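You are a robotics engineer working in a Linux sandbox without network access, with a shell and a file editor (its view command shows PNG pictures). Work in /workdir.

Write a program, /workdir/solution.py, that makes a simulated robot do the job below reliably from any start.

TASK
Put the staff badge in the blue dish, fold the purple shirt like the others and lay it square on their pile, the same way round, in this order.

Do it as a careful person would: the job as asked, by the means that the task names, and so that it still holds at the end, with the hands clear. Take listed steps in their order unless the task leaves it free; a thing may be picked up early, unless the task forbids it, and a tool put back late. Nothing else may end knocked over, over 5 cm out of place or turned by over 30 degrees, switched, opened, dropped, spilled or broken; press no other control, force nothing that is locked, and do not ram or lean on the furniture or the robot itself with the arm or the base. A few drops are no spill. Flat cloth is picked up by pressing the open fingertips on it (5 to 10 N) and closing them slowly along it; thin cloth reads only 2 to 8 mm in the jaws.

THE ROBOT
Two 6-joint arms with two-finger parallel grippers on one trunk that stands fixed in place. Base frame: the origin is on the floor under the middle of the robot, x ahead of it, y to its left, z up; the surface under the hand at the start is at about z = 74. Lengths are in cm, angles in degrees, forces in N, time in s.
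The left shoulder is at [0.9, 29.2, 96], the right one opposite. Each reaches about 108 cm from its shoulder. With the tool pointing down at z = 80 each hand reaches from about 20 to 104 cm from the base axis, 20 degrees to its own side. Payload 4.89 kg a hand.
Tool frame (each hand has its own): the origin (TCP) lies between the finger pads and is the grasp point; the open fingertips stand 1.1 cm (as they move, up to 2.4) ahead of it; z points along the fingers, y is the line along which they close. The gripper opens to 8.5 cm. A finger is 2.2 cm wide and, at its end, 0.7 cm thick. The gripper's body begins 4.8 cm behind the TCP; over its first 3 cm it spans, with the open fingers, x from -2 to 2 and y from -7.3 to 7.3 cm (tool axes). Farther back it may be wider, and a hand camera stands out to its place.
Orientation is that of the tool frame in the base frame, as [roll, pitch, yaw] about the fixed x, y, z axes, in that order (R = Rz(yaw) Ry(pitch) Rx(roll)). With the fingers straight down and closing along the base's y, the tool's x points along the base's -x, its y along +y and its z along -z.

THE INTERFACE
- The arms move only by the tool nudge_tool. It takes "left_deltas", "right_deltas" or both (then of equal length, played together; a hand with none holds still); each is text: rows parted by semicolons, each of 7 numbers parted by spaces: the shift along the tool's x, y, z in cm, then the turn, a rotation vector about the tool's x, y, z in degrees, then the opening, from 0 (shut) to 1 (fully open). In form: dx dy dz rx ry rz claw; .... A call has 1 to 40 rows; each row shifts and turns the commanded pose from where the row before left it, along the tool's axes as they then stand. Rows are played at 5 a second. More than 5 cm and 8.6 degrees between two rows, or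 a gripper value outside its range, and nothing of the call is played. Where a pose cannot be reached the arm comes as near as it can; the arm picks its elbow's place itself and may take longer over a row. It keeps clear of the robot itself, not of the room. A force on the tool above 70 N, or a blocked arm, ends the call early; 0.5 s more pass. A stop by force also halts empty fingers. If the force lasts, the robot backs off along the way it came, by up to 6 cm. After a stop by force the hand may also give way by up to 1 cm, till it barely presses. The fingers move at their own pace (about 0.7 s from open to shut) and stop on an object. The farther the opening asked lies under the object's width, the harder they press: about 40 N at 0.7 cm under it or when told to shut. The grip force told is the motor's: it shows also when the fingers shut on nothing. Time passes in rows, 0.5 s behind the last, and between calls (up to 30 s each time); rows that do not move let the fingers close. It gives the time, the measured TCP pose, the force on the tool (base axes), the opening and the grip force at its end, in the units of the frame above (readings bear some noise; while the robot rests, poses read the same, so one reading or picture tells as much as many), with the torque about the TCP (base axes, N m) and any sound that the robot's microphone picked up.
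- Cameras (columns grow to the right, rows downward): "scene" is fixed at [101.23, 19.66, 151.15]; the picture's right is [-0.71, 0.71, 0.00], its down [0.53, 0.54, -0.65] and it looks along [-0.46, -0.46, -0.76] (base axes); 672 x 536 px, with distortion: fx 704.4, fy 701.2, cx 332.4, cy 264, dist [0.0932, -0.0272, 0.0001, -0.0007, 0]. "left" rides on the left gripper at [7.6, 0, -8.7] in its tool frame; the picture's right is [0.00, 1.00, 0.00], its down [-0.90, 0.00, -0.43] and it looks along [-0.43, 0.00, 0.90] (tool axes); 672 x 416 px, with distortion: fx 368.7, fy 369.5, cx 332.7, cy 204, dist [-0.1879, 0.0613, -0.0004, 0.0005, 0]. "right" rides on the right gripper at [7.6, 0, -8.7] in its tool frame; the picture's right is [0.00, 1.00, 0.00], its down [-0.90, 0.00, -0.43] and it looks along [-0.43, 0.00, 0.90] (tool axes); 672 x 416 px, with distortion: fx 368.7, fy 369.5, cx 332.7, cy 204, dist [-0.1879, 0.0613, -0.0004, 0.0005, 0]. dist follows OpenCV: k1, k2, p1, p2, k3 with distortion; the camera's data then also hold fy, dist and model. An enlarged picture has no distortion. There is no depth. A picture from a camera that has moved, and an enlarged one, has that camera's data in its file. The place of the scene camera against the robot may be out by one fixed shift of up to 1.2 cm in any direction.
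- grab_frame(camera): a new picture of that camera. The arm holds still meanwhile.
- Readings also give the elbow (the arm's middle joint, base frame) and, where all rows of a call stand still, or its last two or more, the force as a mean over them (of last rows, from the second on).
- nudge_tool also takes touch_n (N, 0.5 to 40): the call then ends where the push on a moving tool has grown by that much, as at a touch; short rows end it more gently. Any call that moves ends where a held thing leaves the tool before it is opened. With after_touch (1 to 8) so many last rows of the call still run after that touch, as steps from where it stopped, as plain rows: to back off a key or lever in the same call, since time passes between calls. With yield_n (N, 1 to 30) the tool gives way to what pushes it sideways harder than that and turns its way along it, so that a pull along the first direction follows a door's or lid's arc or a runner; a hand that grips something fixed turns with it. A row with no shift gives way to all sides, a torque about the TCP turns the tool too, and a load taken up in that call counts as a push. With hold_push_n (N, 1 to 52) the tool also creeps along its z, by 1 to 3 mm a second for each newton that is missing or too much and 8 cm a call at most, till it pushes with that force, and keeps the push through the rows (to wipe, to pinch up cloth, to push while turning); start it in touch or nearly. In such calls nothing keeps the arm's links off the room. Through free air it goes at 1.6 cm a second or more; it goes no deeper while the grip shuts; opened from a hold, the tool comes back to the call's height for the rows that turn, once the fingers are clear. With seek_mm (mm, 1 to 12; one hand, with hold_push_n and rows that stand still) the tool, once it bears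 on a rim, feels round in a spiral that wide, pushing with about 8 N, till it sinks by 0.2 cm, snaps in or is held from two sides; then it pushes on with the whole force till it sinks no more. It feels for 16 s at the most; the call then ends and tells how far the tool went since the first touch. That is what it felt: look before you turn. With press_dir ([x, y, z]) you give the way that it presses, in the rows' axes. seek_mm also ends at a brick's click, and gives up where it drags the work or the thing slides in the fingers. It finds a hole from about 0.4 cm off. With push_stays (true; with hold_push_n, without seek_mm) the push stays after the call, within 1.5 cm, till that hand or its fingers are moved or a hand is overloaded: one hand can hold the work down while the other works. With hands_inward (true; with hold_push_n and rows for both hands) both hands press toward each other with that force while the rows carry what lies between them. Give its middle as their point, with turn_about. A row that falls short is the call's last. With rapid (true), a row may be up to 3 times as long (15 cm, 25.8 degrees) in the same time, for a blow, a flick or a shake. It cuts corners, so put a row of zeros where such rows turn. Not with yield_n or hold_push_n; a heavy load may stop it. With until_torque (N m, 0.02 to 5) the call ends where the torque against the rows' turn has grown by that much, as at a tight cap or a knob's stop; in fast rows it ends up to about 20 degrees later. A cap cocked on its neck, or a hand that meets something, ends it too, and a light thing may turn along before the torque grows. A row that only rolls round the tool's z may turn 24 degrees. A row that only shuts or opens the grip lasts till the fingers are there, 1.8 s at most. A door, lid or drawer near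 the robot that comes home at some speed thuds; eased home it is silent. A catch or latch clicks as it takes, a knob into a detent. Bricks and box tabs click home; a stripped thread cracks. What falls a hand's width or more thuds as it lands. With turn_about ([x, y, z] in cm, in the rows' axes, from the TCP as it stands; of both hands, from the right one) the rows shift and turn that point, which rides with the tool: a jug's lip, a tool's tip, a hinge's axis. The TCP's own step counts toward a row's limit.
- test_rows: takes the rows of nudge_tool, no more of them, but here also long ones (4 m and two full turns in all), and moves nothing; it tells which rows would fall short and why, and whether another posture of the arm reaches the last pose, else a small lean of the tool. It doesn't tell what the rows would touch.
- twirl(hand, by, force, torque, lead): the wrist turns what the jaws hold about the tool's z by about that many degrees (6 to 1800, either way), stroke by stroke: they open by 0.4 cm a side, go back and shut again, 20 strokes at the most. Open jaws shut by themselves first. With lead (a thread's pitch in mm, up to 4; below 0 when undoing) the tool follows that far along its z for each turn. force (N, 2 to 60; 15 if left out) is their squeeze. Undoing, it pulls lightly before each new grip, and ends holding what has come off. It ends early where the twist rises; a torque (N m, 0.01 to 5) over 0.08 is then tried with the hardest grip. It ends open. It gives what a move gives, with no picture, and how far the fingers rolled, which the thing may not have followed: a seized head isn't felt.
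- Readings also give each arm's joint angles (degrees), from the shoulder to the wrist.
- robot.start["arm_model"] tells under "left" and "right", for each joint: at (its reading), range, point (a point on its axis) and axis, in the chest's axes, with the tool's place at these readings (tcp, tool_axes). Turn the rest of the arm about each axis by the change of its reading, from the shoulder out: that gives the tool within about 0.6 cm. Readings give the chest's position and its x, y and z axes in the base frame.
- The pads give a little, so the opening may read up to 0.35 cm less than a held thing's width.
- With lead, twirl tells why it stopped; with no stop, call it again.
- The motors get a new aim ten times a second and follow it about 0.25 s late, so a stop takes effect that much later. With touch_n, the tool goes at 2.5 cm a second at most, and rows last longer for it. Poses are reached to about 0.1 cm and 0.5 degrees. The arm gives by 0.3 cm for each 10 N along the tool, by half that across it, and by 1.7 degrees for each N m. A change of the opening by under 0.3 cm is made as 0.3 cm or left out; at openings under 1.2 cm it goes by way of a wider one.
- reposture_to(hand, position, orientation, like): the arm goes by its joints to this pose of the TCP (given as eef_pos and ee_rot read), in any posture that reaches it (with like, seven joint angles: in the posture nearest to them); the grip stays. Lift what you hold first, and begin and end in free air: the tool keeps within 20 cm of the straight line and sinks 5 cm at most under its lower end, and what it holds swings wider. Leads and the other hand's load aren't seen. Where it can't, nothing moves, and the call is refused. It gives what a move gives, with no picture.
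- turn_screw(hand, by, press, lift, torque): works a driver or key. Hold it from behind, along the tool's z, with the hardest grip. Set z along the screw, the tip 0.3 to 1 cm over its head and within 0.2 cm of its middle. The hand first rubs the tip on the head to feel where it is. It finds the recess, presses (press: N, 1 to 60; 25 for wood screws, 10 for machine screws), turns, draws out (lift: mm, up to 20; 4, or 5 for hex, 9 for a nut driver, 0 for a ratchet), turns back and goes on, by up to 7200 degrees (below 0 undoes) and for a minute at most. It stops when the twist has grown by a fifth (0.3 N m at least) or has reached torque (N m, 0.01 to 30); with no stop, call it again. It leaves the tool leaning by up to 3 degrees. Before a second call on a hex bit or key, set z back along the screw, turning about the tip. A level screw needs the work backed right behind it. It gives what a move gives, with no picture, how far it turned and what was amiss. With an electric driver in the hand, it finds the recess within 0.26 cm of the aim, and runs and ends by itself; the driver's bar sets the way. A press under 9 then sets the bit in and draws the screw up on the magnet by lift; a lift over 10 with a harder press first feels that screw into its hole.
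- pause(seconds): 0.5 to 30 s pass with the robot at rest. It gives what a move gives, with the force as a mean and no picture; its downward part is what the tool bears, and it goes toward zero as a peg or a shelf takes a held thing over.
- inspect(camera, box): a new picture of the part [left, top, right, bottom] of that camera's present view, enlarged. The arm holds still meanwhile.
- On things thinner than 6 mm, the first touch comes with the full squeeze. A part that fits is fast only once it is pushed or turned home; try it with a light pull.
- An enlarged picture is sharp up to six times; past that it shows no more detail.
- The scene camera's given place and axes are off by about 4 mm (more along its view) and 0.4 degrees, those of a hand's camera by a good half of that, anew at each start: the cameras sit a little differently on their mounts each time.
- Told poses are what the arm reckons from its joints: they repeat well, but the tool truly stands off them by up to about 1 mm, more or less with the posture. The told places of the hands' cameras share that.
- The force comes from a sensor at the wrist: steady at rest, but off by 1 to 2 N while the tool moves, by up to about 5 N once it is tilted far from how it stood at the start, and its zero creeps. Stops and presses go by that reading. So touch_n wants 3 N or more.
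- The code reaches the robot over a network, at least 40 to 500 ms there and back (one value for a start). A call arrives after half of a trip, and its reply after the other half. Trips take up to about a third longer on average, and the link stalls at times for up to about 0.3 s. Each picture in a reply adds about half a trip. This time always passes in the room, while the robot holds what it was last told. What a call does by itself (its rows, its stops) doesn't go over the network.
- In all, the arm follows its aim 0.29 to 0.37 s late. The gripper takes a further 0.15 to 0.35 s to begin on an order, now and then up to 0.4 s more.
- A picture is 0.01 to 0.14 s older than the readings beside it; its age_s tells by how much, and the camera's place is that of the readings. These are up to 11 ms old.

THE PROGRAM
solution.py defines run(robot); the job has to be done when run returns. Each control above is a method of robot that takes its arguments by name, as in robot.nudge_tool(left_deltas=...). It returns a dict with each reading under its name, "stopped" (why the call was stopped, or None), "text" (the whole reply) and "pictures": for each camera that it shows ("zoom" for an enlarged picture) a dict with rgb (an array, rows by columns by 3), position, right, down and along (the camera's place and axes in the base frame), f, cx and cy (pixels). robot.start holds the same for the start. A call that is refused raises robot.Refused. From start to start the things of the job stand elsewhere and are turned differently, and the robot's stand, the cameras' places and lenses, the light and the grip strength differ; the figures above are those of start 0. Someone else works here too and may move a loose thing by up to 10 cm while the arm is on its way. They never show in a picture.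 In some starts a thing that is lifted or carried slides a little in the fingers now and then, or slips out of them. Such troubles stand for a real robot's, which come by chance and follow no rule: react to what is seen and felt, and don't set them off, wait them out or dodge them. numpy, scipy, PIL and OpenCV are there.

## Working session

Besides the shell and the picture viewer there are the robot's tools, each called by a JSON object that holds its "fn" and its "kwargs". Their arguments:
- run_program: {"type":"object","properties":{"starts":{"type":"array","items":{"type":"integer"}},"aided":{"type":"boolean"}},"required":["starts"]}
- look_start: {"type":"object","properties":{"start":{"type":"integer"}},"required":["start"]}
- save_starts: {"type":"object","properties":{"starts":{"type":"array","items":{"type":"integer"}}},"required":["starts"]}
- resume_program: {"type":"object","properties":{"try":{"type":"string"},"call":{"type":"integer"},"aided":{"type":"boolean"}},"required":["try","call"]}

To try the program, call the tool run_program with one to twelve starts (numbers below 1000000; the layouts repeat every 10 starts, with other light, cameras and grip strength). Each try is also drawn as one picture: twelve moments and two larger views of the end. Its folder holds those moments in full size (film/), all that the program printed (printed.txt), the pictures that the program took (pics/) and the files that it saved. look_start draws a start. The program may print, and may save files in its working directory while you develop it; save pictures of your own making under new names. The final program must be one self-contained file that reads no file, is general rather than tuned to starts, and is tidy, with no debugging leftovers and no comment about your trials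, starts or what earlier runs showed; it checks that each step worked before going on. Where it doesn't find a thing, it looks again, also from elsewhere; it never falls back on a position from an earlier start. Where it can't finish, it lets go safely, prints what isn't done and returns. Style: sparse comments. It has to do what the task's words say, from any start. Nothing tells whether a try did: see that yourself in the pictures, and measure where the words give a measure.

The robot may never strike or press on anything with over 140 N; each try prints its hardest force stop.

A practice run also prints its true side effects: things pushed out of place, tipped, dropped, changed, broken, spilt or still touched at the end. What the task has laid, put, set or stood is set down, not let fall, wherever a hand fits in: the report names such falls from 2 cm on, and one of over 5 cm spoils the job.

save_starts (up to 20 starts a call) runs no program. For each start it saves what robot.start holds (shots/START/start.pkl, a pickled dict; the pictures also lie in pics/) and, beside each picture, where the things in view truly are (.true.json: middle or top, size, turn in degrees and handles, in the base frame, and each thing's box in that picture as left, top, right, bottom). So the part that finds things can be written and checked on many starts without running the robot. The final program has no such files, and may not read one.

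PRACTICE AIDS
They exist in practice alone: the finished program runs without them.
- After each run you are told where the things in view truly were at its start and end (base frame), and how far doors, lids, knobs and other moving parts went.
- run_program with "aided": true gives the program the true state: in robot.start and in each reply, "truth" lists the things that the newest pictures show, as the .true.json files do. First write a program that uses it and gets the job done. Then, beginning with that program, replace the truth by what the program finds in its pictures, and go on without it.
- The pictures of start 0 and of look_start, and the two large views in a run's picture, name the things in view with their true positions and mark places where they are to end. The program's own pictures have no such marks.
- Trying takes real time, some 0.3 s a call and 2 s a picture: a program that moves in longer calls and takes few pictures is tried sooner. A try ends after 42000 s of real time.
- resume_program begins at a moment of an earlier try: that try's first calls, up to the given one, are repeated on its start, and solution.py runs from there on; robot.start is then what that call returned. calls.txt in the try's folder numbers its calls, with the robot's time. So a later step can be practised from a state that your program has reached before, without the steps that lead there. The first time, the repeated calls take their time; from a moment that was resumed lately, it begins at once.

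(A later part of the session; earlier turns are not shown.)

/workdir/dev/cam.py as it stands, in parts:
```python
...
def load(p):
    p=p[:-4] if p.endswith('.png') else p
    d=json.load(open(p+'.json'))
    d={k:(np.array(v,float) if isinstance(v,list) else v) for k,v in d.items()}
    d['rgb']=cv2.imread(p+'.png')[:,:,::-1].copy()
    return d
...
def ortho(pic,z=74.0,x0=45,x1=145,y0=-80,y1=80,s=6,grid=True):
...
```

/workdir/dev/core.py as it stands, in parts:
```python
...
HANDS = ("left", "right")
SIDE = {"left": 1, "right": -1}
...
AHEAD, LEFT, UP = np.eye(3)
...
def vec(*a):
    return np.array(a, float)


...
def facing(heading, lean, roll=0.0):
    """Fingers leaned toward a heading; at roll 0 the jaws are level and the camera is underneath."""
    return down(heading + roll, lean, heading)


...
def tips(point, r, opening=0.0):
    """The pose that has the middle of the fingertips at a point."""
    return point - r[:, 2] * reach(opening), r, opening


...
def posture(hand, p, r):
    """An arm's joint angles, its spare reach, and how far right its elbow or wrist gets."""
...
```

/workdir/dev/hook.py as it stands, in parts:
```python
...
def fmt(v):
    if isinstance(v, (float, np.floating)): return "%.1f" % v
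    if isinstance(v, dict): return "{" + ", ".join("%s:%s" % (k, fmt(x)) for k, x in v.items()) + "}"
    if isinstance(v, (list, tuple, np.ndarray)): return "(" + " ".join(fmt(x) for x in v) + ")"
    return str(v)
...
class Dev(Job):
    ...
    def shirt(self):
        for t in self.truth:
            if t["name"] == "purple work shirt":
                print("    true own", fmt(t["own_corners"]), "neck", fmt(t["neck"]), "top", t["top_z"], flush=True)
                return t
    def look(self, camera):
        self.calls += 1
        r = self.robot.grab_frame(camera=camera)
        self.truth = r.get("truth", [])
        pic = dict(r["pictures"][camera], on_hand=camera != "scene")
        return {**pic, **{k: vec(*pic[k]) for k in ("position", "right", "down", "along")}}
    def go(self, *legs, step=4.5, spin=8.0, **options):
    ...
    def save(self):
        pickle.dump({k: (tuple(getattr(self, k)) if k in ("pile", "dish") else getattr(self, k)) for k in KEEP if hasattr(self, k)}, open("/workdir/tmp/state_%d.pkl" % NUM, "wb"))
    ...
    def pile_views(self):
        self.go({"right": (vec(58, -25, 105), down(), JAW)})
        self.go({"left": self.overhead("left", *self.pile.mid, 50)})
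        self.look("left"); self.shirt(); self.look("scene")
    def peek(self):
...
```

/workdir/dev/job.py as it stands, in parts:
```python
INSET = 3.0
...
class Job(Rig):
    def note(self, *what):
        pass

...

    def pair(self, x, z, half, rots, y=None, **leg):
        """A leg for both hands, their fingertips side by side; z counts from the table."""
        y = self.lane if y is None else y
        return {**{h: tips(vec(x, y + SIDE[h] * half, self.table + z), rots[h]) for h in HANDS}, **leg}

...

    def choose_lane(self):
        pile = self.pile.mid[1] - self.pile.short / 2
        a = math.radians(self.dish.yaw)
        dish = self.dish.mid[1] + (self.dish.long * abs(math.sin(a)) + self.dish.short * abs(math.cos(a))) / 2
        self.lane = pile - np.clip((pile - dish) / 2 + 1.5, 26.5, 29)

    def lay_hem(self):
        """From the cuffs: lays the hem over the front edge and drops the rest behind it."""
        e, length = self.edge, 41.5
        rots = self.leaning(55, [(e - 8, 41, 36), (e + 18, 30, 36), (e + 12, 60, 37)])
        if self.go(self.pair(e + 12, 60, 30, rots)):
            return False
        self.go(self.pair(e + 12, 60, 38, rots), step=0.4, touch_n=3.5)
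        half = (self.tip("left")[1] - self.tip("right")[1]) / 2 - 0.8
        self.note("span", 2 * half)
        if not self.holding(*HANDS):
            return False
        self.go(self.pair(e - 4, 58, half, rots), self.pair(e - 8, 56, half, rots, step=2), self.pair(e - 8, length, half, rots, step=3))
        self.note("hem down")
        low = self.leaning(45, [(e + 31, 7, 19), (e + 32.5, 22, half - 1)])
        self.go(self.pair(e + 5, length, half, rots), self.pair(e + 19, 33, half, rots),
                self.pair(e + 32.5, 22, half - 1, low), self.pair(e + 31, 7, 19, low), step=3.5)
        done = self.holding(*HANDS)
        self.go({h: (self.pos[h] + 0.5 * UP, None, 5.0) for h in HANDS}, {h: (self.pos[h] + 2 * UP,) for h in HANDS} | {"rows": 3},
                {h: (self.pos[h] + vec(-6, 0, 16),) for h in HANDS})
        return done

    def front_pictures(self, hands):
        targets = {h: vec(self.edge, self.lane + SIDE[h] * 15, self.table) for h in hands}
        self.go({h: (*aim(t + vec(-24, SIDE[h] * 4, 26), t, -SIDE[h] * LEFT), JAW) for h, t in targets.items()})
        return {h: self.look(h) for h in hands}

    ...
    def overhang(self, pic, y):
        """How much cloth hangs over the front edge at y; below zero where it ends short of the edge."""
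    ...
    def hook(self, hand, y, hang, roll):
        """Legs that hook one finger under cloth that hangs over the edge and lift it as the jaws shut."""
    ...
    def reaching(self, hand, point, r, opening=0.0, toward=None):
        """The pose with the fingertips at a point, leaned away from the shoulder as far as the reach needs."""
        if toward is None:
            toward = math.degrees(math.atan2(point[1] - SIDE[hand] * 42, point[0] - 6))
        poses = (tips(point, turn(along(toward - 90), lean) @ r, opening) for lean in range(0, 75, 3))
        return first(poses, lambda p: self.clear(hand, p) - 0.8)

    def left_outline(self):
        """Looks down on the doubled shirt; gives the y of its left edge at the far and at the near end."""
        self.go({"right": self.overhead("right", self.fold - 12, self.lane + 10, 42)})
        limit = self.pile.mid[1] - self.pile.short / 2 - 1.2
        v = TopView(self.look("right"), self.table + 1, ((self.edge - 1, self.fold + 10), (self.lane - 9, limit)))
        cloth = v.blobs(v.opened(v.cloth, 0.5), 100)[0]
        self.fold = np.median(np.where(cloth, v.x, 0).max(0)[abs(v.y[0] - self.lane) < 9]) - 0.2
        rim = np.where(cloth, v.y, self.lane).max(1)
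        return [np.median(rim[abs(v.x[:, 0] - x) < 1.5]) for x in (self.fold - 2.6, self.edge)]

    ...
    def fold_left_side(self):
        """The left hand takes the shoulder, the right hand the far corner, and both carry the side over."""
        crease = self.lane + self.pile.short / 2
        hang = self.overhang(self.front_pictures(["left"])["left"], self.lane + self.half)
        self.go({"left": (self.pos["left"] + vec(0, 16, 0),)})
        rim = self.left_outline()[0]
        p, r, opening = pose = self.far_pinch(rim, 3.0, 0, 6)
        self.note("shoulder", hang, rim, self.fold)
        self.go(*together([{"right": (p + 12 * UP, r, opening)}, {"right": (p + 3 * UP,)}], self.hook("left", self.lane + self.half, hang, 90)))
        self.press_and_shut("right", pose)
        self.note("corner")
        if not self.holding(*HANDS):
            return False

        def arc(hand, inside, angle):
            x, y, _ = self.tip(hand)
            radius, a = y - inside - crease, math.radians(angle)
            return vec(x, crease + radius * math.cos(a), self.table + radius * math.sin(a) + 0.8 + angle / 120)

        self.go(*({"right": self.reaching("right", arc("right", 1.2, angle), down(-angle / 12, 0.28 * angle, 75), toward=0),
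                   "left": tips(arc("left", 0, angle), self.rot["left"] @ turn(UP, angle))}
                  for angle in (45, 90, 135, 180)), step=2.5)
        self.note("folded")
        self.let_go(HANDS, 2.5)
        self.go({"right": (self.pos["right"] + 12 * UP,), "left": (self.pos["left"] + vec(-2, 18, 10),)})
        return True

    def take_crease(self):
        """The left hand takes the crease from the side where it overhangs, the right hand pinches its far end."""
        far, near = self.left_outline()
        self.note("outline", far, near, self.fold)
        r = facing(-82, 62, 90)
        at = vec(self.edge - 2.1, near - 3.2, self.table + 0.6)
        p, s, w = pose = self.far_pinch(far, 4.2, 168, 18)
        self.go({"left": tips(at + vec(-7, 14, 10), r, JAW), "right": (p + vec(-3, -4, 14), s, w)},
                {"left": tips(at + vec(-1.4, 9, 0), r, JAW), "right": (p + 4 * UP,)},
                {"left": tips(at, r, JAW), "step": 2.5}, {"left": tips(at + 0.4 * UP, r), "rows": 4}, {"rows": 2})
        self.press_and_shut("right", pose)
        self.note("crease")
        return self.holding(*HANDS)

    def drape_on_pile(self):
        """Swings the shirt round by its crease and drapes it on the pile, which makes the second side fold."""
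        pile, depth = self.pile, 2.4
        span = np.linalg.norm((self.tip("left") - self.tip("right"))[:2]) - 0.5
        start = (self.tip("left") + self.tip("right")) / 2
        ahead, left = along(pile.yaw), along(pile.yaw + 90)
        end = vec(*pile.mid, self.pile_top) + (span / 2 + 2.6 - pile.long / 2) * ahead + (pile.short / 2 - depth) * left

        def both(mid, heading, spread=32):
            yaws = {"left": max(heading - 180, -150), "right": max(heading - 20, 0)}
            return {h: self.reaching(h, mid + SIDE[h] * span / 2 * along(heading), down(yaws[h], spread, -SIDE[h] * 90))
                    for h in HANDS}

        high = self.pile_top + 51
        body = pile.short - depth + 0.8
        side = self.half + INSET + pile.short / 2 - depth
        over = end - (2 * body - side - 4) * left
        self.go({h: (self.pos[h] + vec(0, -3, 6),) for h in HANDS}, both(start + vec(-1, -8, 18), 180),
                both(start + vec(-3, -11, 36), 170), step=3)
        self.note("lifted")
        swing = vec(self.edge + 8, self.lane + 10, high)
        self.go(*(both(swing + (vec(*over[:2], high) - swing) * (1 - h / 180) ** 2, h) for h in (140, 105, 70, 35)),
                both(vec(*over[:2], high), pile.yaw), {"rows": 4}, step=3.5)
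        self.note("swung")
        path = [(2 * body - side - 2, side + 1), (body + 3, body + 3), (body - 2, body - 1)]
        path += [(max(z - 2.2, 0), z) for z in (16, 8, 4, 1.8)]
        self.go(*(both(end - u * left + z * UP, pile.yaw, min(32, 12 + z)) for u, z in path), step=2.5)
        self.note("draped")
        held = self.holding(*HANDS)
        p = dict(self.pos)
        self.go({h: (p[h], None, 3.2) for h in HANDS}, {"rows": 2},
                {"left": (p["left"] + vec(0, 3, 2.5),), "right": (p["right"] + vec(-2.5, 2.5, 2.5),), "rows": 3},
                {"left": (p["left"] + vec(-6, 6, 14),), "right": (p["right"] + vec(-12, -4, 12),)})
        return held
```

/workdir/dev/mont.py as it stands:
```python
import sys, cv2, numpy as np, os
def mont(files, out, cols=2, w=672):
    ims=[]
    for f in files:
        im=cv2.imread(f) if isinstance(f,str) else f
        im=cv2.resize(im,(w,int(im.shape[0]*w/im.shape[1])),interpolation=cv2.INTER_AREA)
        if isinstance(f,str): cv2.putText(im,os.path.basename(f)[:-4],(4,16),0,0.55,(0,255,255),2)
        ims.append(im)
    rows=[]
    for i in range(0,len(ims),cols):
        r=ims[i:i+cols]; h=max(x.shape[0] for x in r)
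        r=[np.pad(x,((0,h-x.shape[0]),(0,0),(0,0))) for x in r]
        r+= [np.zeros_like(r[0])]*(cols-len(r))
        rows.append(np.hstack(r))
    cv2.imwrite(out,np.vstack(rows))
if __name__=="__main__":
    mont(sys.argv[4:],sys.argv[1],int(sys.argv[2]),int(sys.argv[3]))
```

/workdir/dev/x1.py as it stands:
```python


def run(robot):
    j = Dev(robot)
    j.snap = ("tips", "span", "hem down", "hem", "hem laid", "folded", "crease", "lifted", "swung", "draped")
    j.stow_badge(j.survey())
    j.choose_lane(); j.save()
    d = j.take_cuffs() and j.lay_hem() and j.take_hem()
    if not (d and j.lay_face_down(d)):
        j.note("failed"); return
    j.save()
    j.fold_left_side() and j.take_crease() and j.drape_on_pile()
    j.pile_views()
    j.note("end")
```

View /workdir/tmp/m.png

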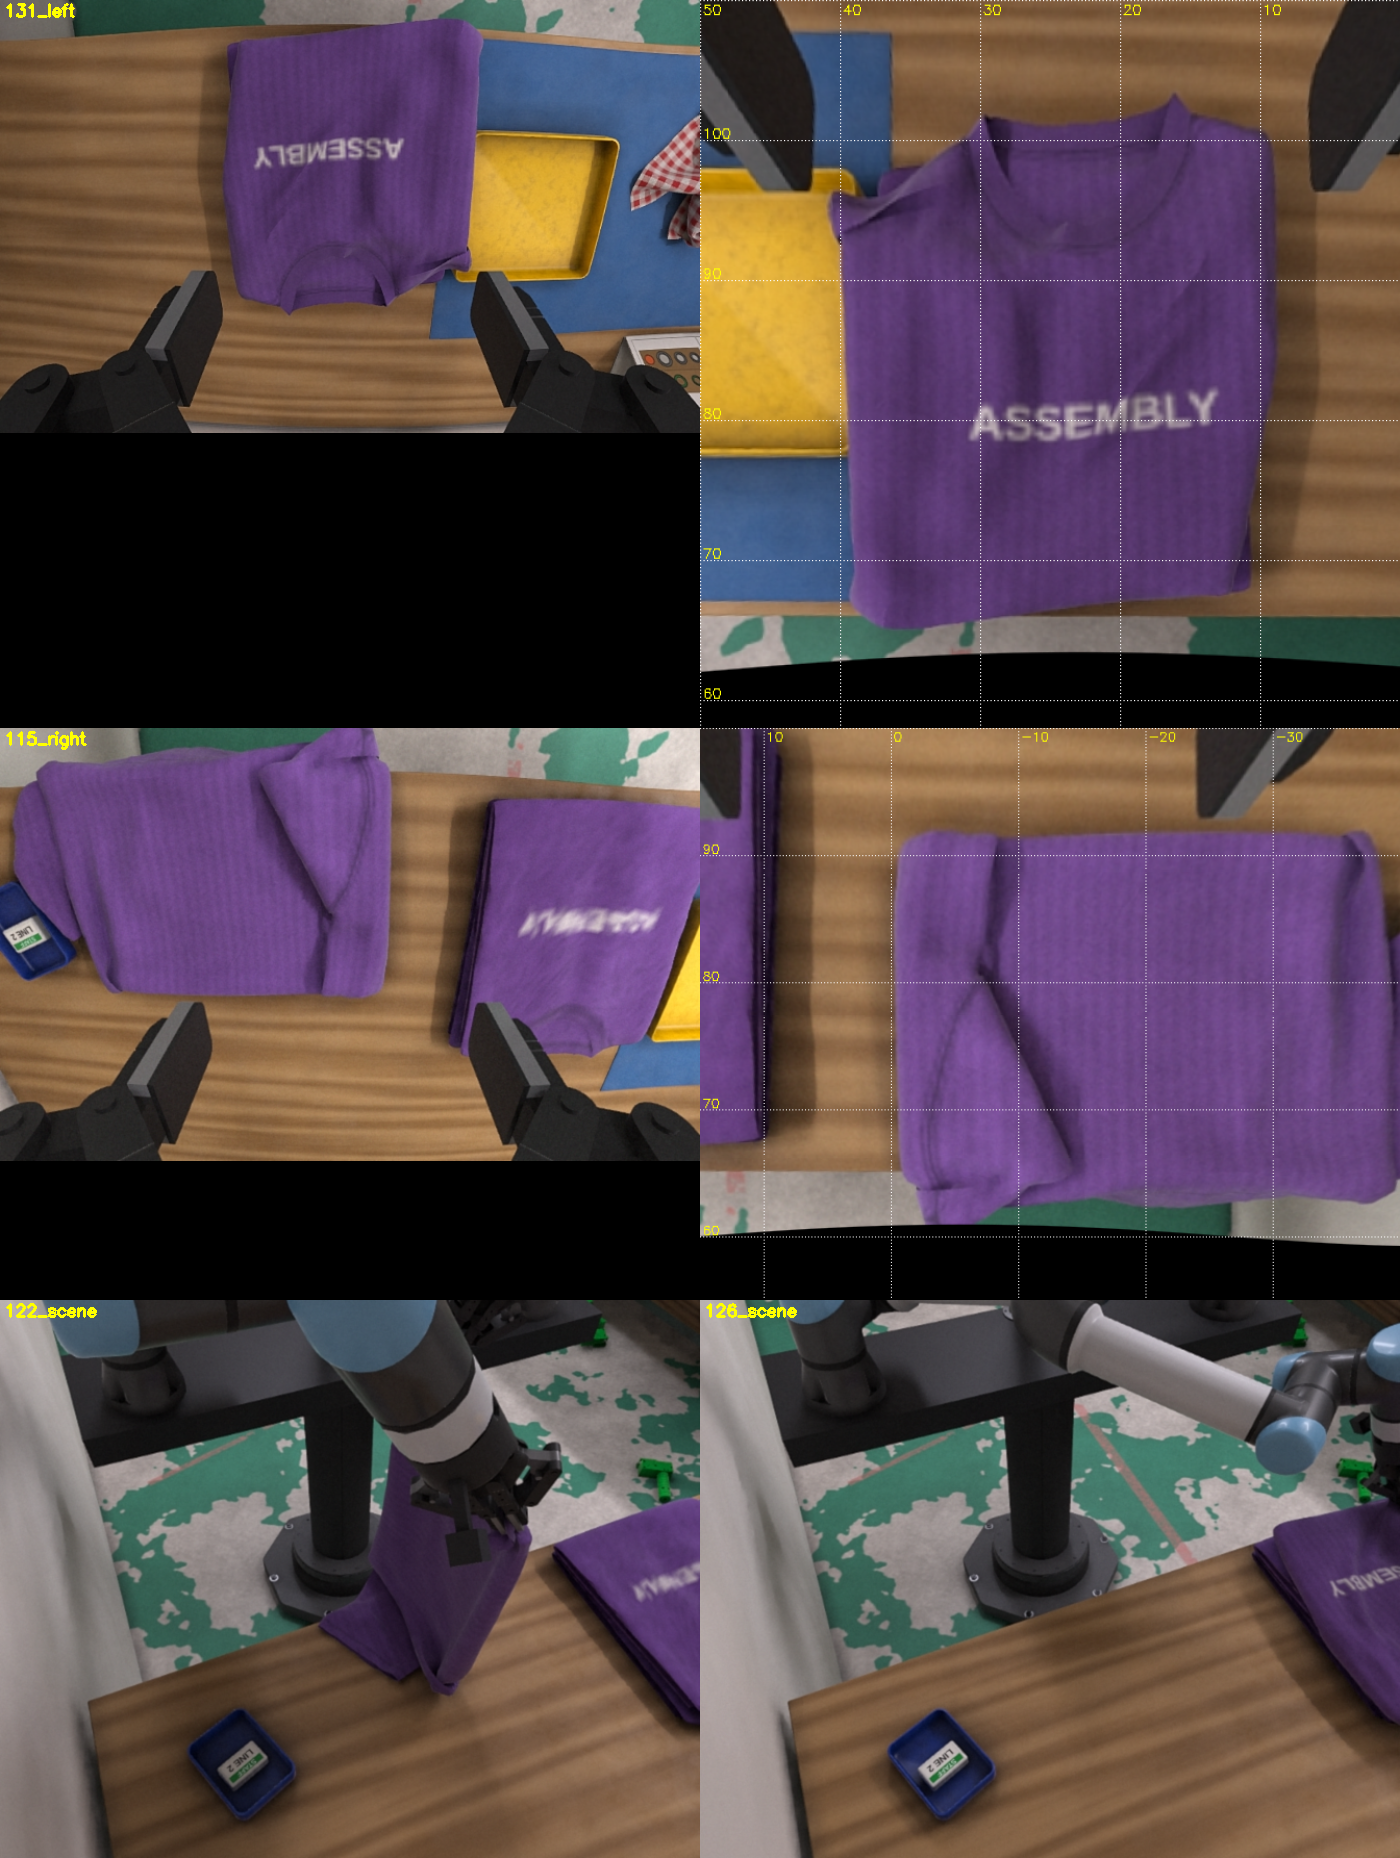

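```bash
cd /workdir/dev; nproc; free -g | head -2; python3 - <<'E'
exec(open('core.py').read())
np.set_printoptions(precision=0,suppress=True,linewidth=200)
print("pick")
for p in ((58,1,75),(63,-19,75)):
  for h,l in((-82,62),(-70,62),(-90,62),(-82,45)):
    print(p,h,l,[posture("left",*tips(vec(*p),facing(h,l,ro))[:2])[0][3:] for ro in (90,-90)])
print("final")
for p in ((90,41,79),(95,36,79),(95,26,79)):
  for h,l in((-90,55),(-75,55),(-60,55),(-45,55),(-75,40),(-60,40),(-60,70),(-75,70)):
    q,sp,_=posture("left",*tips(vec(*p),facing(h,l,-90))[:2])
    print(p,h,l,q[3:],round(sp,1))
E
python3 - <<'E'
import json,glob
for f in glob.glob('/workdir/runs/017_start2/pics/131*'): print(f)
E
```

```text
2
               total        used        free      shared  buff/cache   available
Mem:               3           0           3           0           0           3
pick
(58, 1, 75) -82 62 [array([192.,  31.,  26.]), array([ 192.,   31., -154.])]
(58, 1, 75) -70 62 [array([216.,  38.,  47.]), array([ 216.,   38., -133.])]
(58, 1, 75) -90 62 [array([172.,  28.,   9.]), array([ 172.,   28., -171.])]
(58, 1, 75) -82 45 [array([176.,  48.,  25.]), array([ 176.,   48., -155.])]
(63, -19, 75) -82 62 [array([195.,  41.,  52.]), array([ 195.,   41., -128.])]
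(63, -19, 75) -70 62 [array([208.,  52.,  66.]), array([ 208.,   52., -114.])]
(63, -19, 75) -90 62 [array([183.,  35.,  41.]), array([ 183.,   35., -139.])]
(63, -19, 75) -82 45 [array([172.,  54.,  44.]), array([ 172.,   54., -136.])]
final
(90, 41, 79) -90 55 [ 80.  41. 144.] 4.9
(90, 41, 79) -75 55 [110.  36. 165.] 11.7
(90, 41, 79) -60 55 [ 141.   35. -170.] 17.5
(90, 41, 79) -45 55 [ 169.   41. -145.] 21.4
(90, 41, 79) -75 40 [114.  50. 173.] 11.6
(90, 41, 79) -60 40 [ 134.   51. -168.] 16.0
(90, 41, 79) -60 70 [ 148.   20. -170.] 17.6
(90, 41, 79) -75 70 [ 96.  23. 150.] 10.7
(95, 36, 79) -90 55 [ 75.  39. 150.] 1.4
(95, 36, 79) -75 55 [111.  35. 172.] 8.0
(95, 36, 79) -60 55 [ 143.   36. -161.] 13.2
(95, 36, 79) -45 55 [ 169.   43. -138.] 16.7
(95, 36, 79) -75 40 [112.  50. 179.] 7.4
(95, 36, 79) -60 40 [ 133.   51. -162.] 11.7
(95, 36, 79) -60 70 [ 156.   22. -156.] 13.0
(95, 36, 79) -75 70 [103.  21. 162.] 7.6
(95, 26, 79) -90 55 [ 89.  37. 159.] 3.1
(95, 26, 79) -75 55 [ 124.   35. -176.] 9.2
(95, 26, 79) -60 55 [ 154.   39. -150.] 13.6
(95, 26, 79) -45 55 [ 175.   48. -129.] 16.6
(95, 26, 79) -75 40 [ 120.   50. -173.] 8.1
(95, 26, 79) -60 40 [ 139.   53. -153.] 11.9
(95, 26, 79) -60 70 [ 172.   25. -141.] 12.8
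(95, 26, 79) -75 70 [ 126.   20. -180.] 9.4
/workdir/runs/017_start2/pics/131_left.png
/workdir/runs/017_start2/pics/131_left.json
```

```bash
cd /workdir/dev; python3 - <<'E'
from cam import *
from mont import mont
G={}; exec(open('core.py').read()+open('vis.py').read(),G)
R='../runs/017_start2/pics/'
p=load(R+'103_right.png'); p['on_hand']=True
v=G['TopView'](p,75,((55,100),(-40,15)),12)
m=(v.cloth[::-1,::-1]*255).astype(np.uint8)
ims=[R+'103_right.png',ortho(p,75,55,100,-40,15,12)[:,:,::-1].copy(),cv2.cvtColor(m,cv2.COLOR_GRAY2BGR),R+'099_left.png']
mont(ims,'../tmp/m.png',2,660)
E
```

```text
(no output)
```

View /workdir/tmp/m.png

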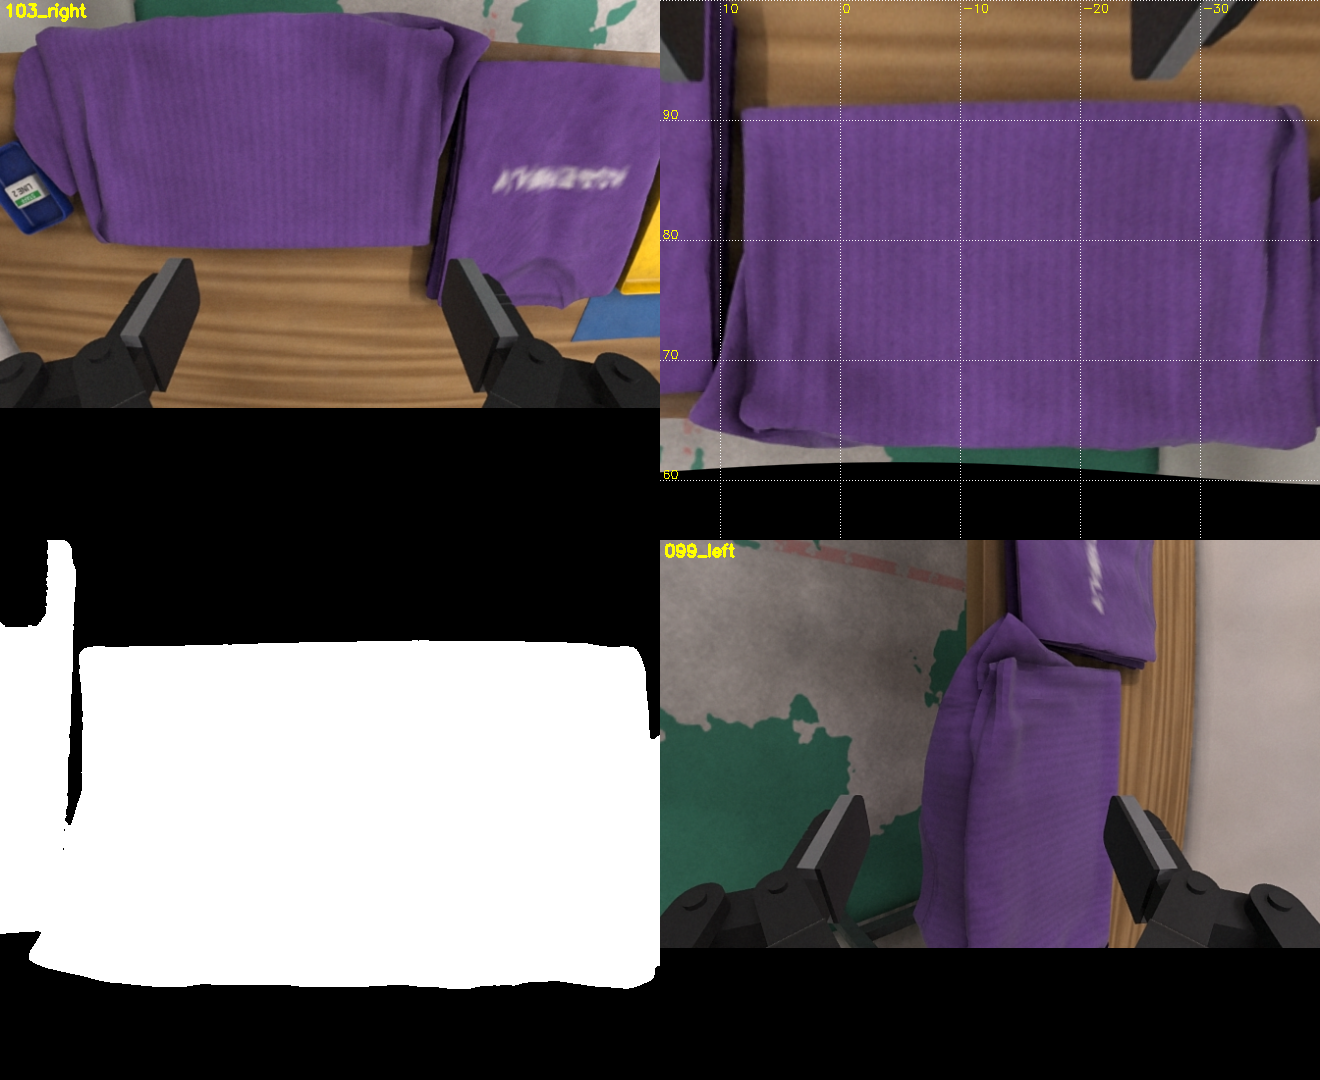

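```bash
cd /workdir/dev; cp job.py job_v017.py; python3 - <<'E'
s=open('job.py').read()
def rep(a,b,n=1):
    global s
    assert s.count(a)>=1,a
    s=s.replace(a,b)
rep("e, length = self.edge, 41.5","e, length = self.edge, 43.3")
rep('''        hang = self.overhang(self.front_pictures(["left"])["left"], self.lane + self.half)
''','''        pic = self.front_pictures(["left"])["left"]
        spots = [(self.lane + u, self.overhang(pic, self.lane + u)) for u in np.arange(18.5, 22.1, 0.5)]
        shoulder = min(spots, key=lambda s: abs(s[1] - 4.5) + 0.4 * abs(s[0] - self.lane - 20.5))
        self.note("overhangs", [self.overhang(pic, self.lane + u) for u in (0, 4, 7, 10, 14, 17, 20, 23, 26)], shoulder)
''')
rep('self.hook("left", self.lane + self.half, hang, 90)','self.hook("left", *shoulder, 90)')
rep('self.note("shoulder", hang, rim, self.fold)','self.note("rim", rim - self.lane, self.fold - self.edge)')
rep('''        self.note("outline", far, near, self.fold)
''','''        self.note("outline", far - self.lane, near - self.lane, self.fold - self.edge)
        near = np.clip(near, far - 1.5, far + 1.5)
''')
rep("for x in (self.fold - 2.6, self.edge)]","for x in (self.fold - 2.6, self.edge - 0.5)]")
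rep("pile, depth = self.pile, 2.4","pile, depth = self.pile, 3.4")
rep("body = pile.short - depth + 0.8","body = pile.short - 1.6")
rep("side = self.half + INSET + pile.short / 2 - depth","side = self.half + INSET + pile.short / 2 - 2.4")
rep('''        path += [(max(z - 2.2, 0), z) for z in (16, 8, 4, 1.8)]
        self.go(*(both(end - u * left + z * UP, pile.yaw, min(32, 12 + z)) for u, z in path), step=2.5)
''','''        legs = [both(end - u * left + z * UP, pile.yaw) for u, z in path]
        for z in (16, 9, 5, 2.5):
            mid = end - max(z - 2.5, 0) * left + z * UP
            legs.append(both(mid, pile.yaw, 12 + z))
            legs[-1]["left"] = self.reaching("left", mid + span / 2 * ahead, facing(-58, 62 - z, -90))
        self.go(*legs, step=2.5)
''')
i=s.index("        p = dict(self.pos)\n")
s=s[:i]+'''        p, back = dict(self.pos), -self.rot["left"][:, 2]
        self.go({"left": (p["left"] + 0.3 * UP, None, 3.2), "right": (p["right"], None, 4.0)}, {"rows": 2},
                {"left": (p["left"] + 2 * back,), "right": (p["right"] + vec(0, 1, 1),), "rows": 3},
                {"left": (p["left"] + 5 * back + vec(0, 2, -1.5),), "right": (p["right"] + vec(0, 2.5, 4),), "rows": 3},
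                {"left": (p["left"] + 6 * back + vec(0, 3, 9),), "right": (p["right"] + vec(-6, 0, 14),)})
        return held
'''
rep('''        self.go(self.pair(e + 5, length, half, rots), self.pair(e + 19, 33, half, rots),
                self.pair(e + 32.5, 22, half - 1, low), self.pair(e + 31, 7, 19, low), step=3.5)''',
'''        self.go(self.pair(e + 5, length, half, rots), self.pair(e + 19, 35, half, rots),
                self.pair(e + 32.5, 24, half - 1, low), self.pair(e + 31, 7, 19, low), step=3.5)''')
rep("y = self.lane if y is None else y\n        return {**{h: tips(vec(x, y + SIDE[h] * half,","return {**{h: tips(vec(x, self.lane + SIDE[h] * half,")
rep("def pair(self, x, z, half, rots, y=None, **leg):","def pair(self, x, z, half, rots, **leg):")
open('job.py','w').write(s)
s=open('hook.py').read()
s=s.replace('''self.look("left"); self.shirt(); self.look("scene")''','''self.look("left"); t = self.shirt(); print("    final", t and {k: t[k] for k in t if k in ("centre", "size", "yaw", "top_z")}, "pile", fmt(tuple(self.pile)))''')
open('hook.py','w').write(s)
s=open('x1.py').read()
s=s.replace('j.snap = ("tips", "span", "hem down", "hem", "hem laid", "folded", "crease", "lifted", "swung", "draped")','j.snap = ("tips", "span", "hem", "hem hang", "hem laid", "lifted", "swung", "draped")')
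s=s.replace('j.choose_lane(); j.save()','j.choose_lane(); j.save(); print("lane", j.lane)')
open('x1.py','w').write(s)
E
cat core.py vis.py job.py hook.py x1.py > ../solution.py; python3 chk5.py | grep -v "#39" | cut -c1-190
```

```text
0 171
    WARN #38 near row 14/15 (2.6 w3 w3)
    WARN #69 left row 11/12 m -2.0 (85.7 49.1 93.1) (-30.5 43.5 80.5 126.6 30.5 -177.0) spare 19.3 right 56.8
1 173
    WARN #38 near row 14/15 (2.6 w3 w3)
    WARN #69 left row 11/12 m -2.0 (85.7 49.1 93.1) (-30.5 43.5 80.5 126.6 30.5 -177.0) spare 19.3 right 56.8
2 172
    WARN #38 near row 13/14 (2.6 w3 w3)
    WARN #69 right row 8/12 m -1.0 (68.8 36.6 86.0) (40.7 83.6 0.0 102.1 77.5 42.0) spare -0.7 right -14.5
3 174
    WARN #38 near row 13/14 (2.6 w3 w3)
4 173
    WARN #38 near row 14/15 (2.6 w3 w3)
5 173
    WARN #38 near row 14/15 (2.6 w3 w3)
    WARN #69 left row 11/12 m -2.0 (85.7 49.1 93.1) (-30.5 43.5 80.5 126.6 30.5 -177.0) spare 19.3 right 56.8
6 171
    WARN #38 near row 14/15 (2.6 w3 w3)
7 174
    WARN #38 near row 14/15 (2.6 w3 w3)
    WARN #69 right row 8/12 m -1.0 (68.8 36.6 86.0) (40.7 83.6 0.0 102.1 77.5 42.0) spare -0.7 right -14.5
8 173
    WARN #38 near row 14/15 (2.6 w3 w3)
9 174
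    WARN #38 near row 13/14 (2.6 w3 w3)
```

```bash
cd /workdir/dev; python3 - <<'E'
s=open('job.py').read()
def rep(a,b,n=1):
    global s
    assert s.count(a)>=1,a
    s=s.replace(a,b)
rep('"right": (p["right"] + vec(0, 2.5, 4),), "rows": 3}','"right": (p["right"] + vec(-1, 1.5, 4),), "rows": 3}')
rep('{"left": (p["left"] + 6 * back + vec(0, 3, 9),), "right": (p["right"] + vec(-6, 0, 14),)})','{"left": (p["left"] + 6 * back + vec(0, 3, 9), facing(-45, 55, -90)), "right": (p["right"] + vec(-7, -3, 14),)})')
rep('''            self.go({h: (self.pos[h] + 0.5 * UP''' if False else '''        e, length = self.edge, 43.3
''','''        e, length = self.edge, 43.3
        self.choose_lane(2.5)
''')
rep("def choose_lane(self):","def choose_lane(self, shift=0.0):")
rep("self.lane = pile - np.clip((pile - dish) / 2 + 1.5, 26.5, 29)","self.lane = pile - np.clip((pile - dish) / 2 + 1.5, 26.5, 29) + shift")
rep('''                {h: (self.pos[h] + vec(-6, 0, 16),) for h in HANDS})
        return done''','''                {h: (self.pos[h] + vec(-6, 0, 16),) for h in HANDS})
        self.choose_lane()
        return done''')
rep("t + vec(-24, SIDE[h] * 4, 26)","t + vec(-24, SIDE[h] * 5, 26)")
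open('job.py','w').write(s)
E
cat core.py vis.py job.py hook.py x1.py > ../solution.py; python3 chk5.py | grep -v "#39" | cut -c1-190
```

```text
0 171
    WARN #69 left row 8/12 m -1.1 (86.1 47.4 82.1) (-29.1 53.3 82.0 140.3 30.6 -174.3) spare 20.0 right 58.6
1 173
    WARN #69 left row 8/12 m -1.1 (86.1 47.4 82.1) (-29.1 53.3 82.0 140.3 30.6 -174.3) spare 20.0 right 58.6
2 171

3 174

4 172

5 173
    WARN #69 left row 8/12 m -1.1 (86.1 47.4 82.1) (-29.1 53.3 82.0 140.3 30.6 -174.3) spare 20.0 right 58.6
6 171
    WARN #33 right row 19/20 m -0.7 (70.1 -59.2 135.4) (-29.7 -0.4 86.5 140.8 82.1 -5.6) spare 22.2 right -61.2
    WARN #36 right row 8/22 m -0.9 (77.1 -58.4 110.4) (-25.0 17.1 104.6 176.5 85.9 -2.9) spare 31.7 right -61.4
    WARN #38 right row 13/14 m -0.8 (43.1 -39.8 92.2) (-11.0 -3.9 161.4 202.2 99.8 -98.2) spare 68.1 right -44.3
7 173

8 172
    WARN #33 right row 20/21 m -0.7 (70.1 -59.2 135.4) (-29.7 -0.4 86.5 140.8 82.1 -5.6) spare 22.2 right -61.2
    WARN #36 right row 8/22 m -0.9 (77.1 -58.4 110.4) (-25.0 17.1 104.6 176.5 85.9 -2.9) spare 31.7 right -61.4
    WARN #38 right row 13/14 m -0.8 (43.1 -39.8 92.2) (-11.0 -3.9 161.4 202.2 99.8 -98.2) spare 68.1 right -44.3
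9 174
```

```bash
cd /workdir/dev; sed -i 's/facing(-58, 62 - z, -90)/facing(-56, 62 - z, -90)/' job.py; cat core.py vis.py job.py hook.py x1.py > ../solution.py
```

```text
(no output)
```

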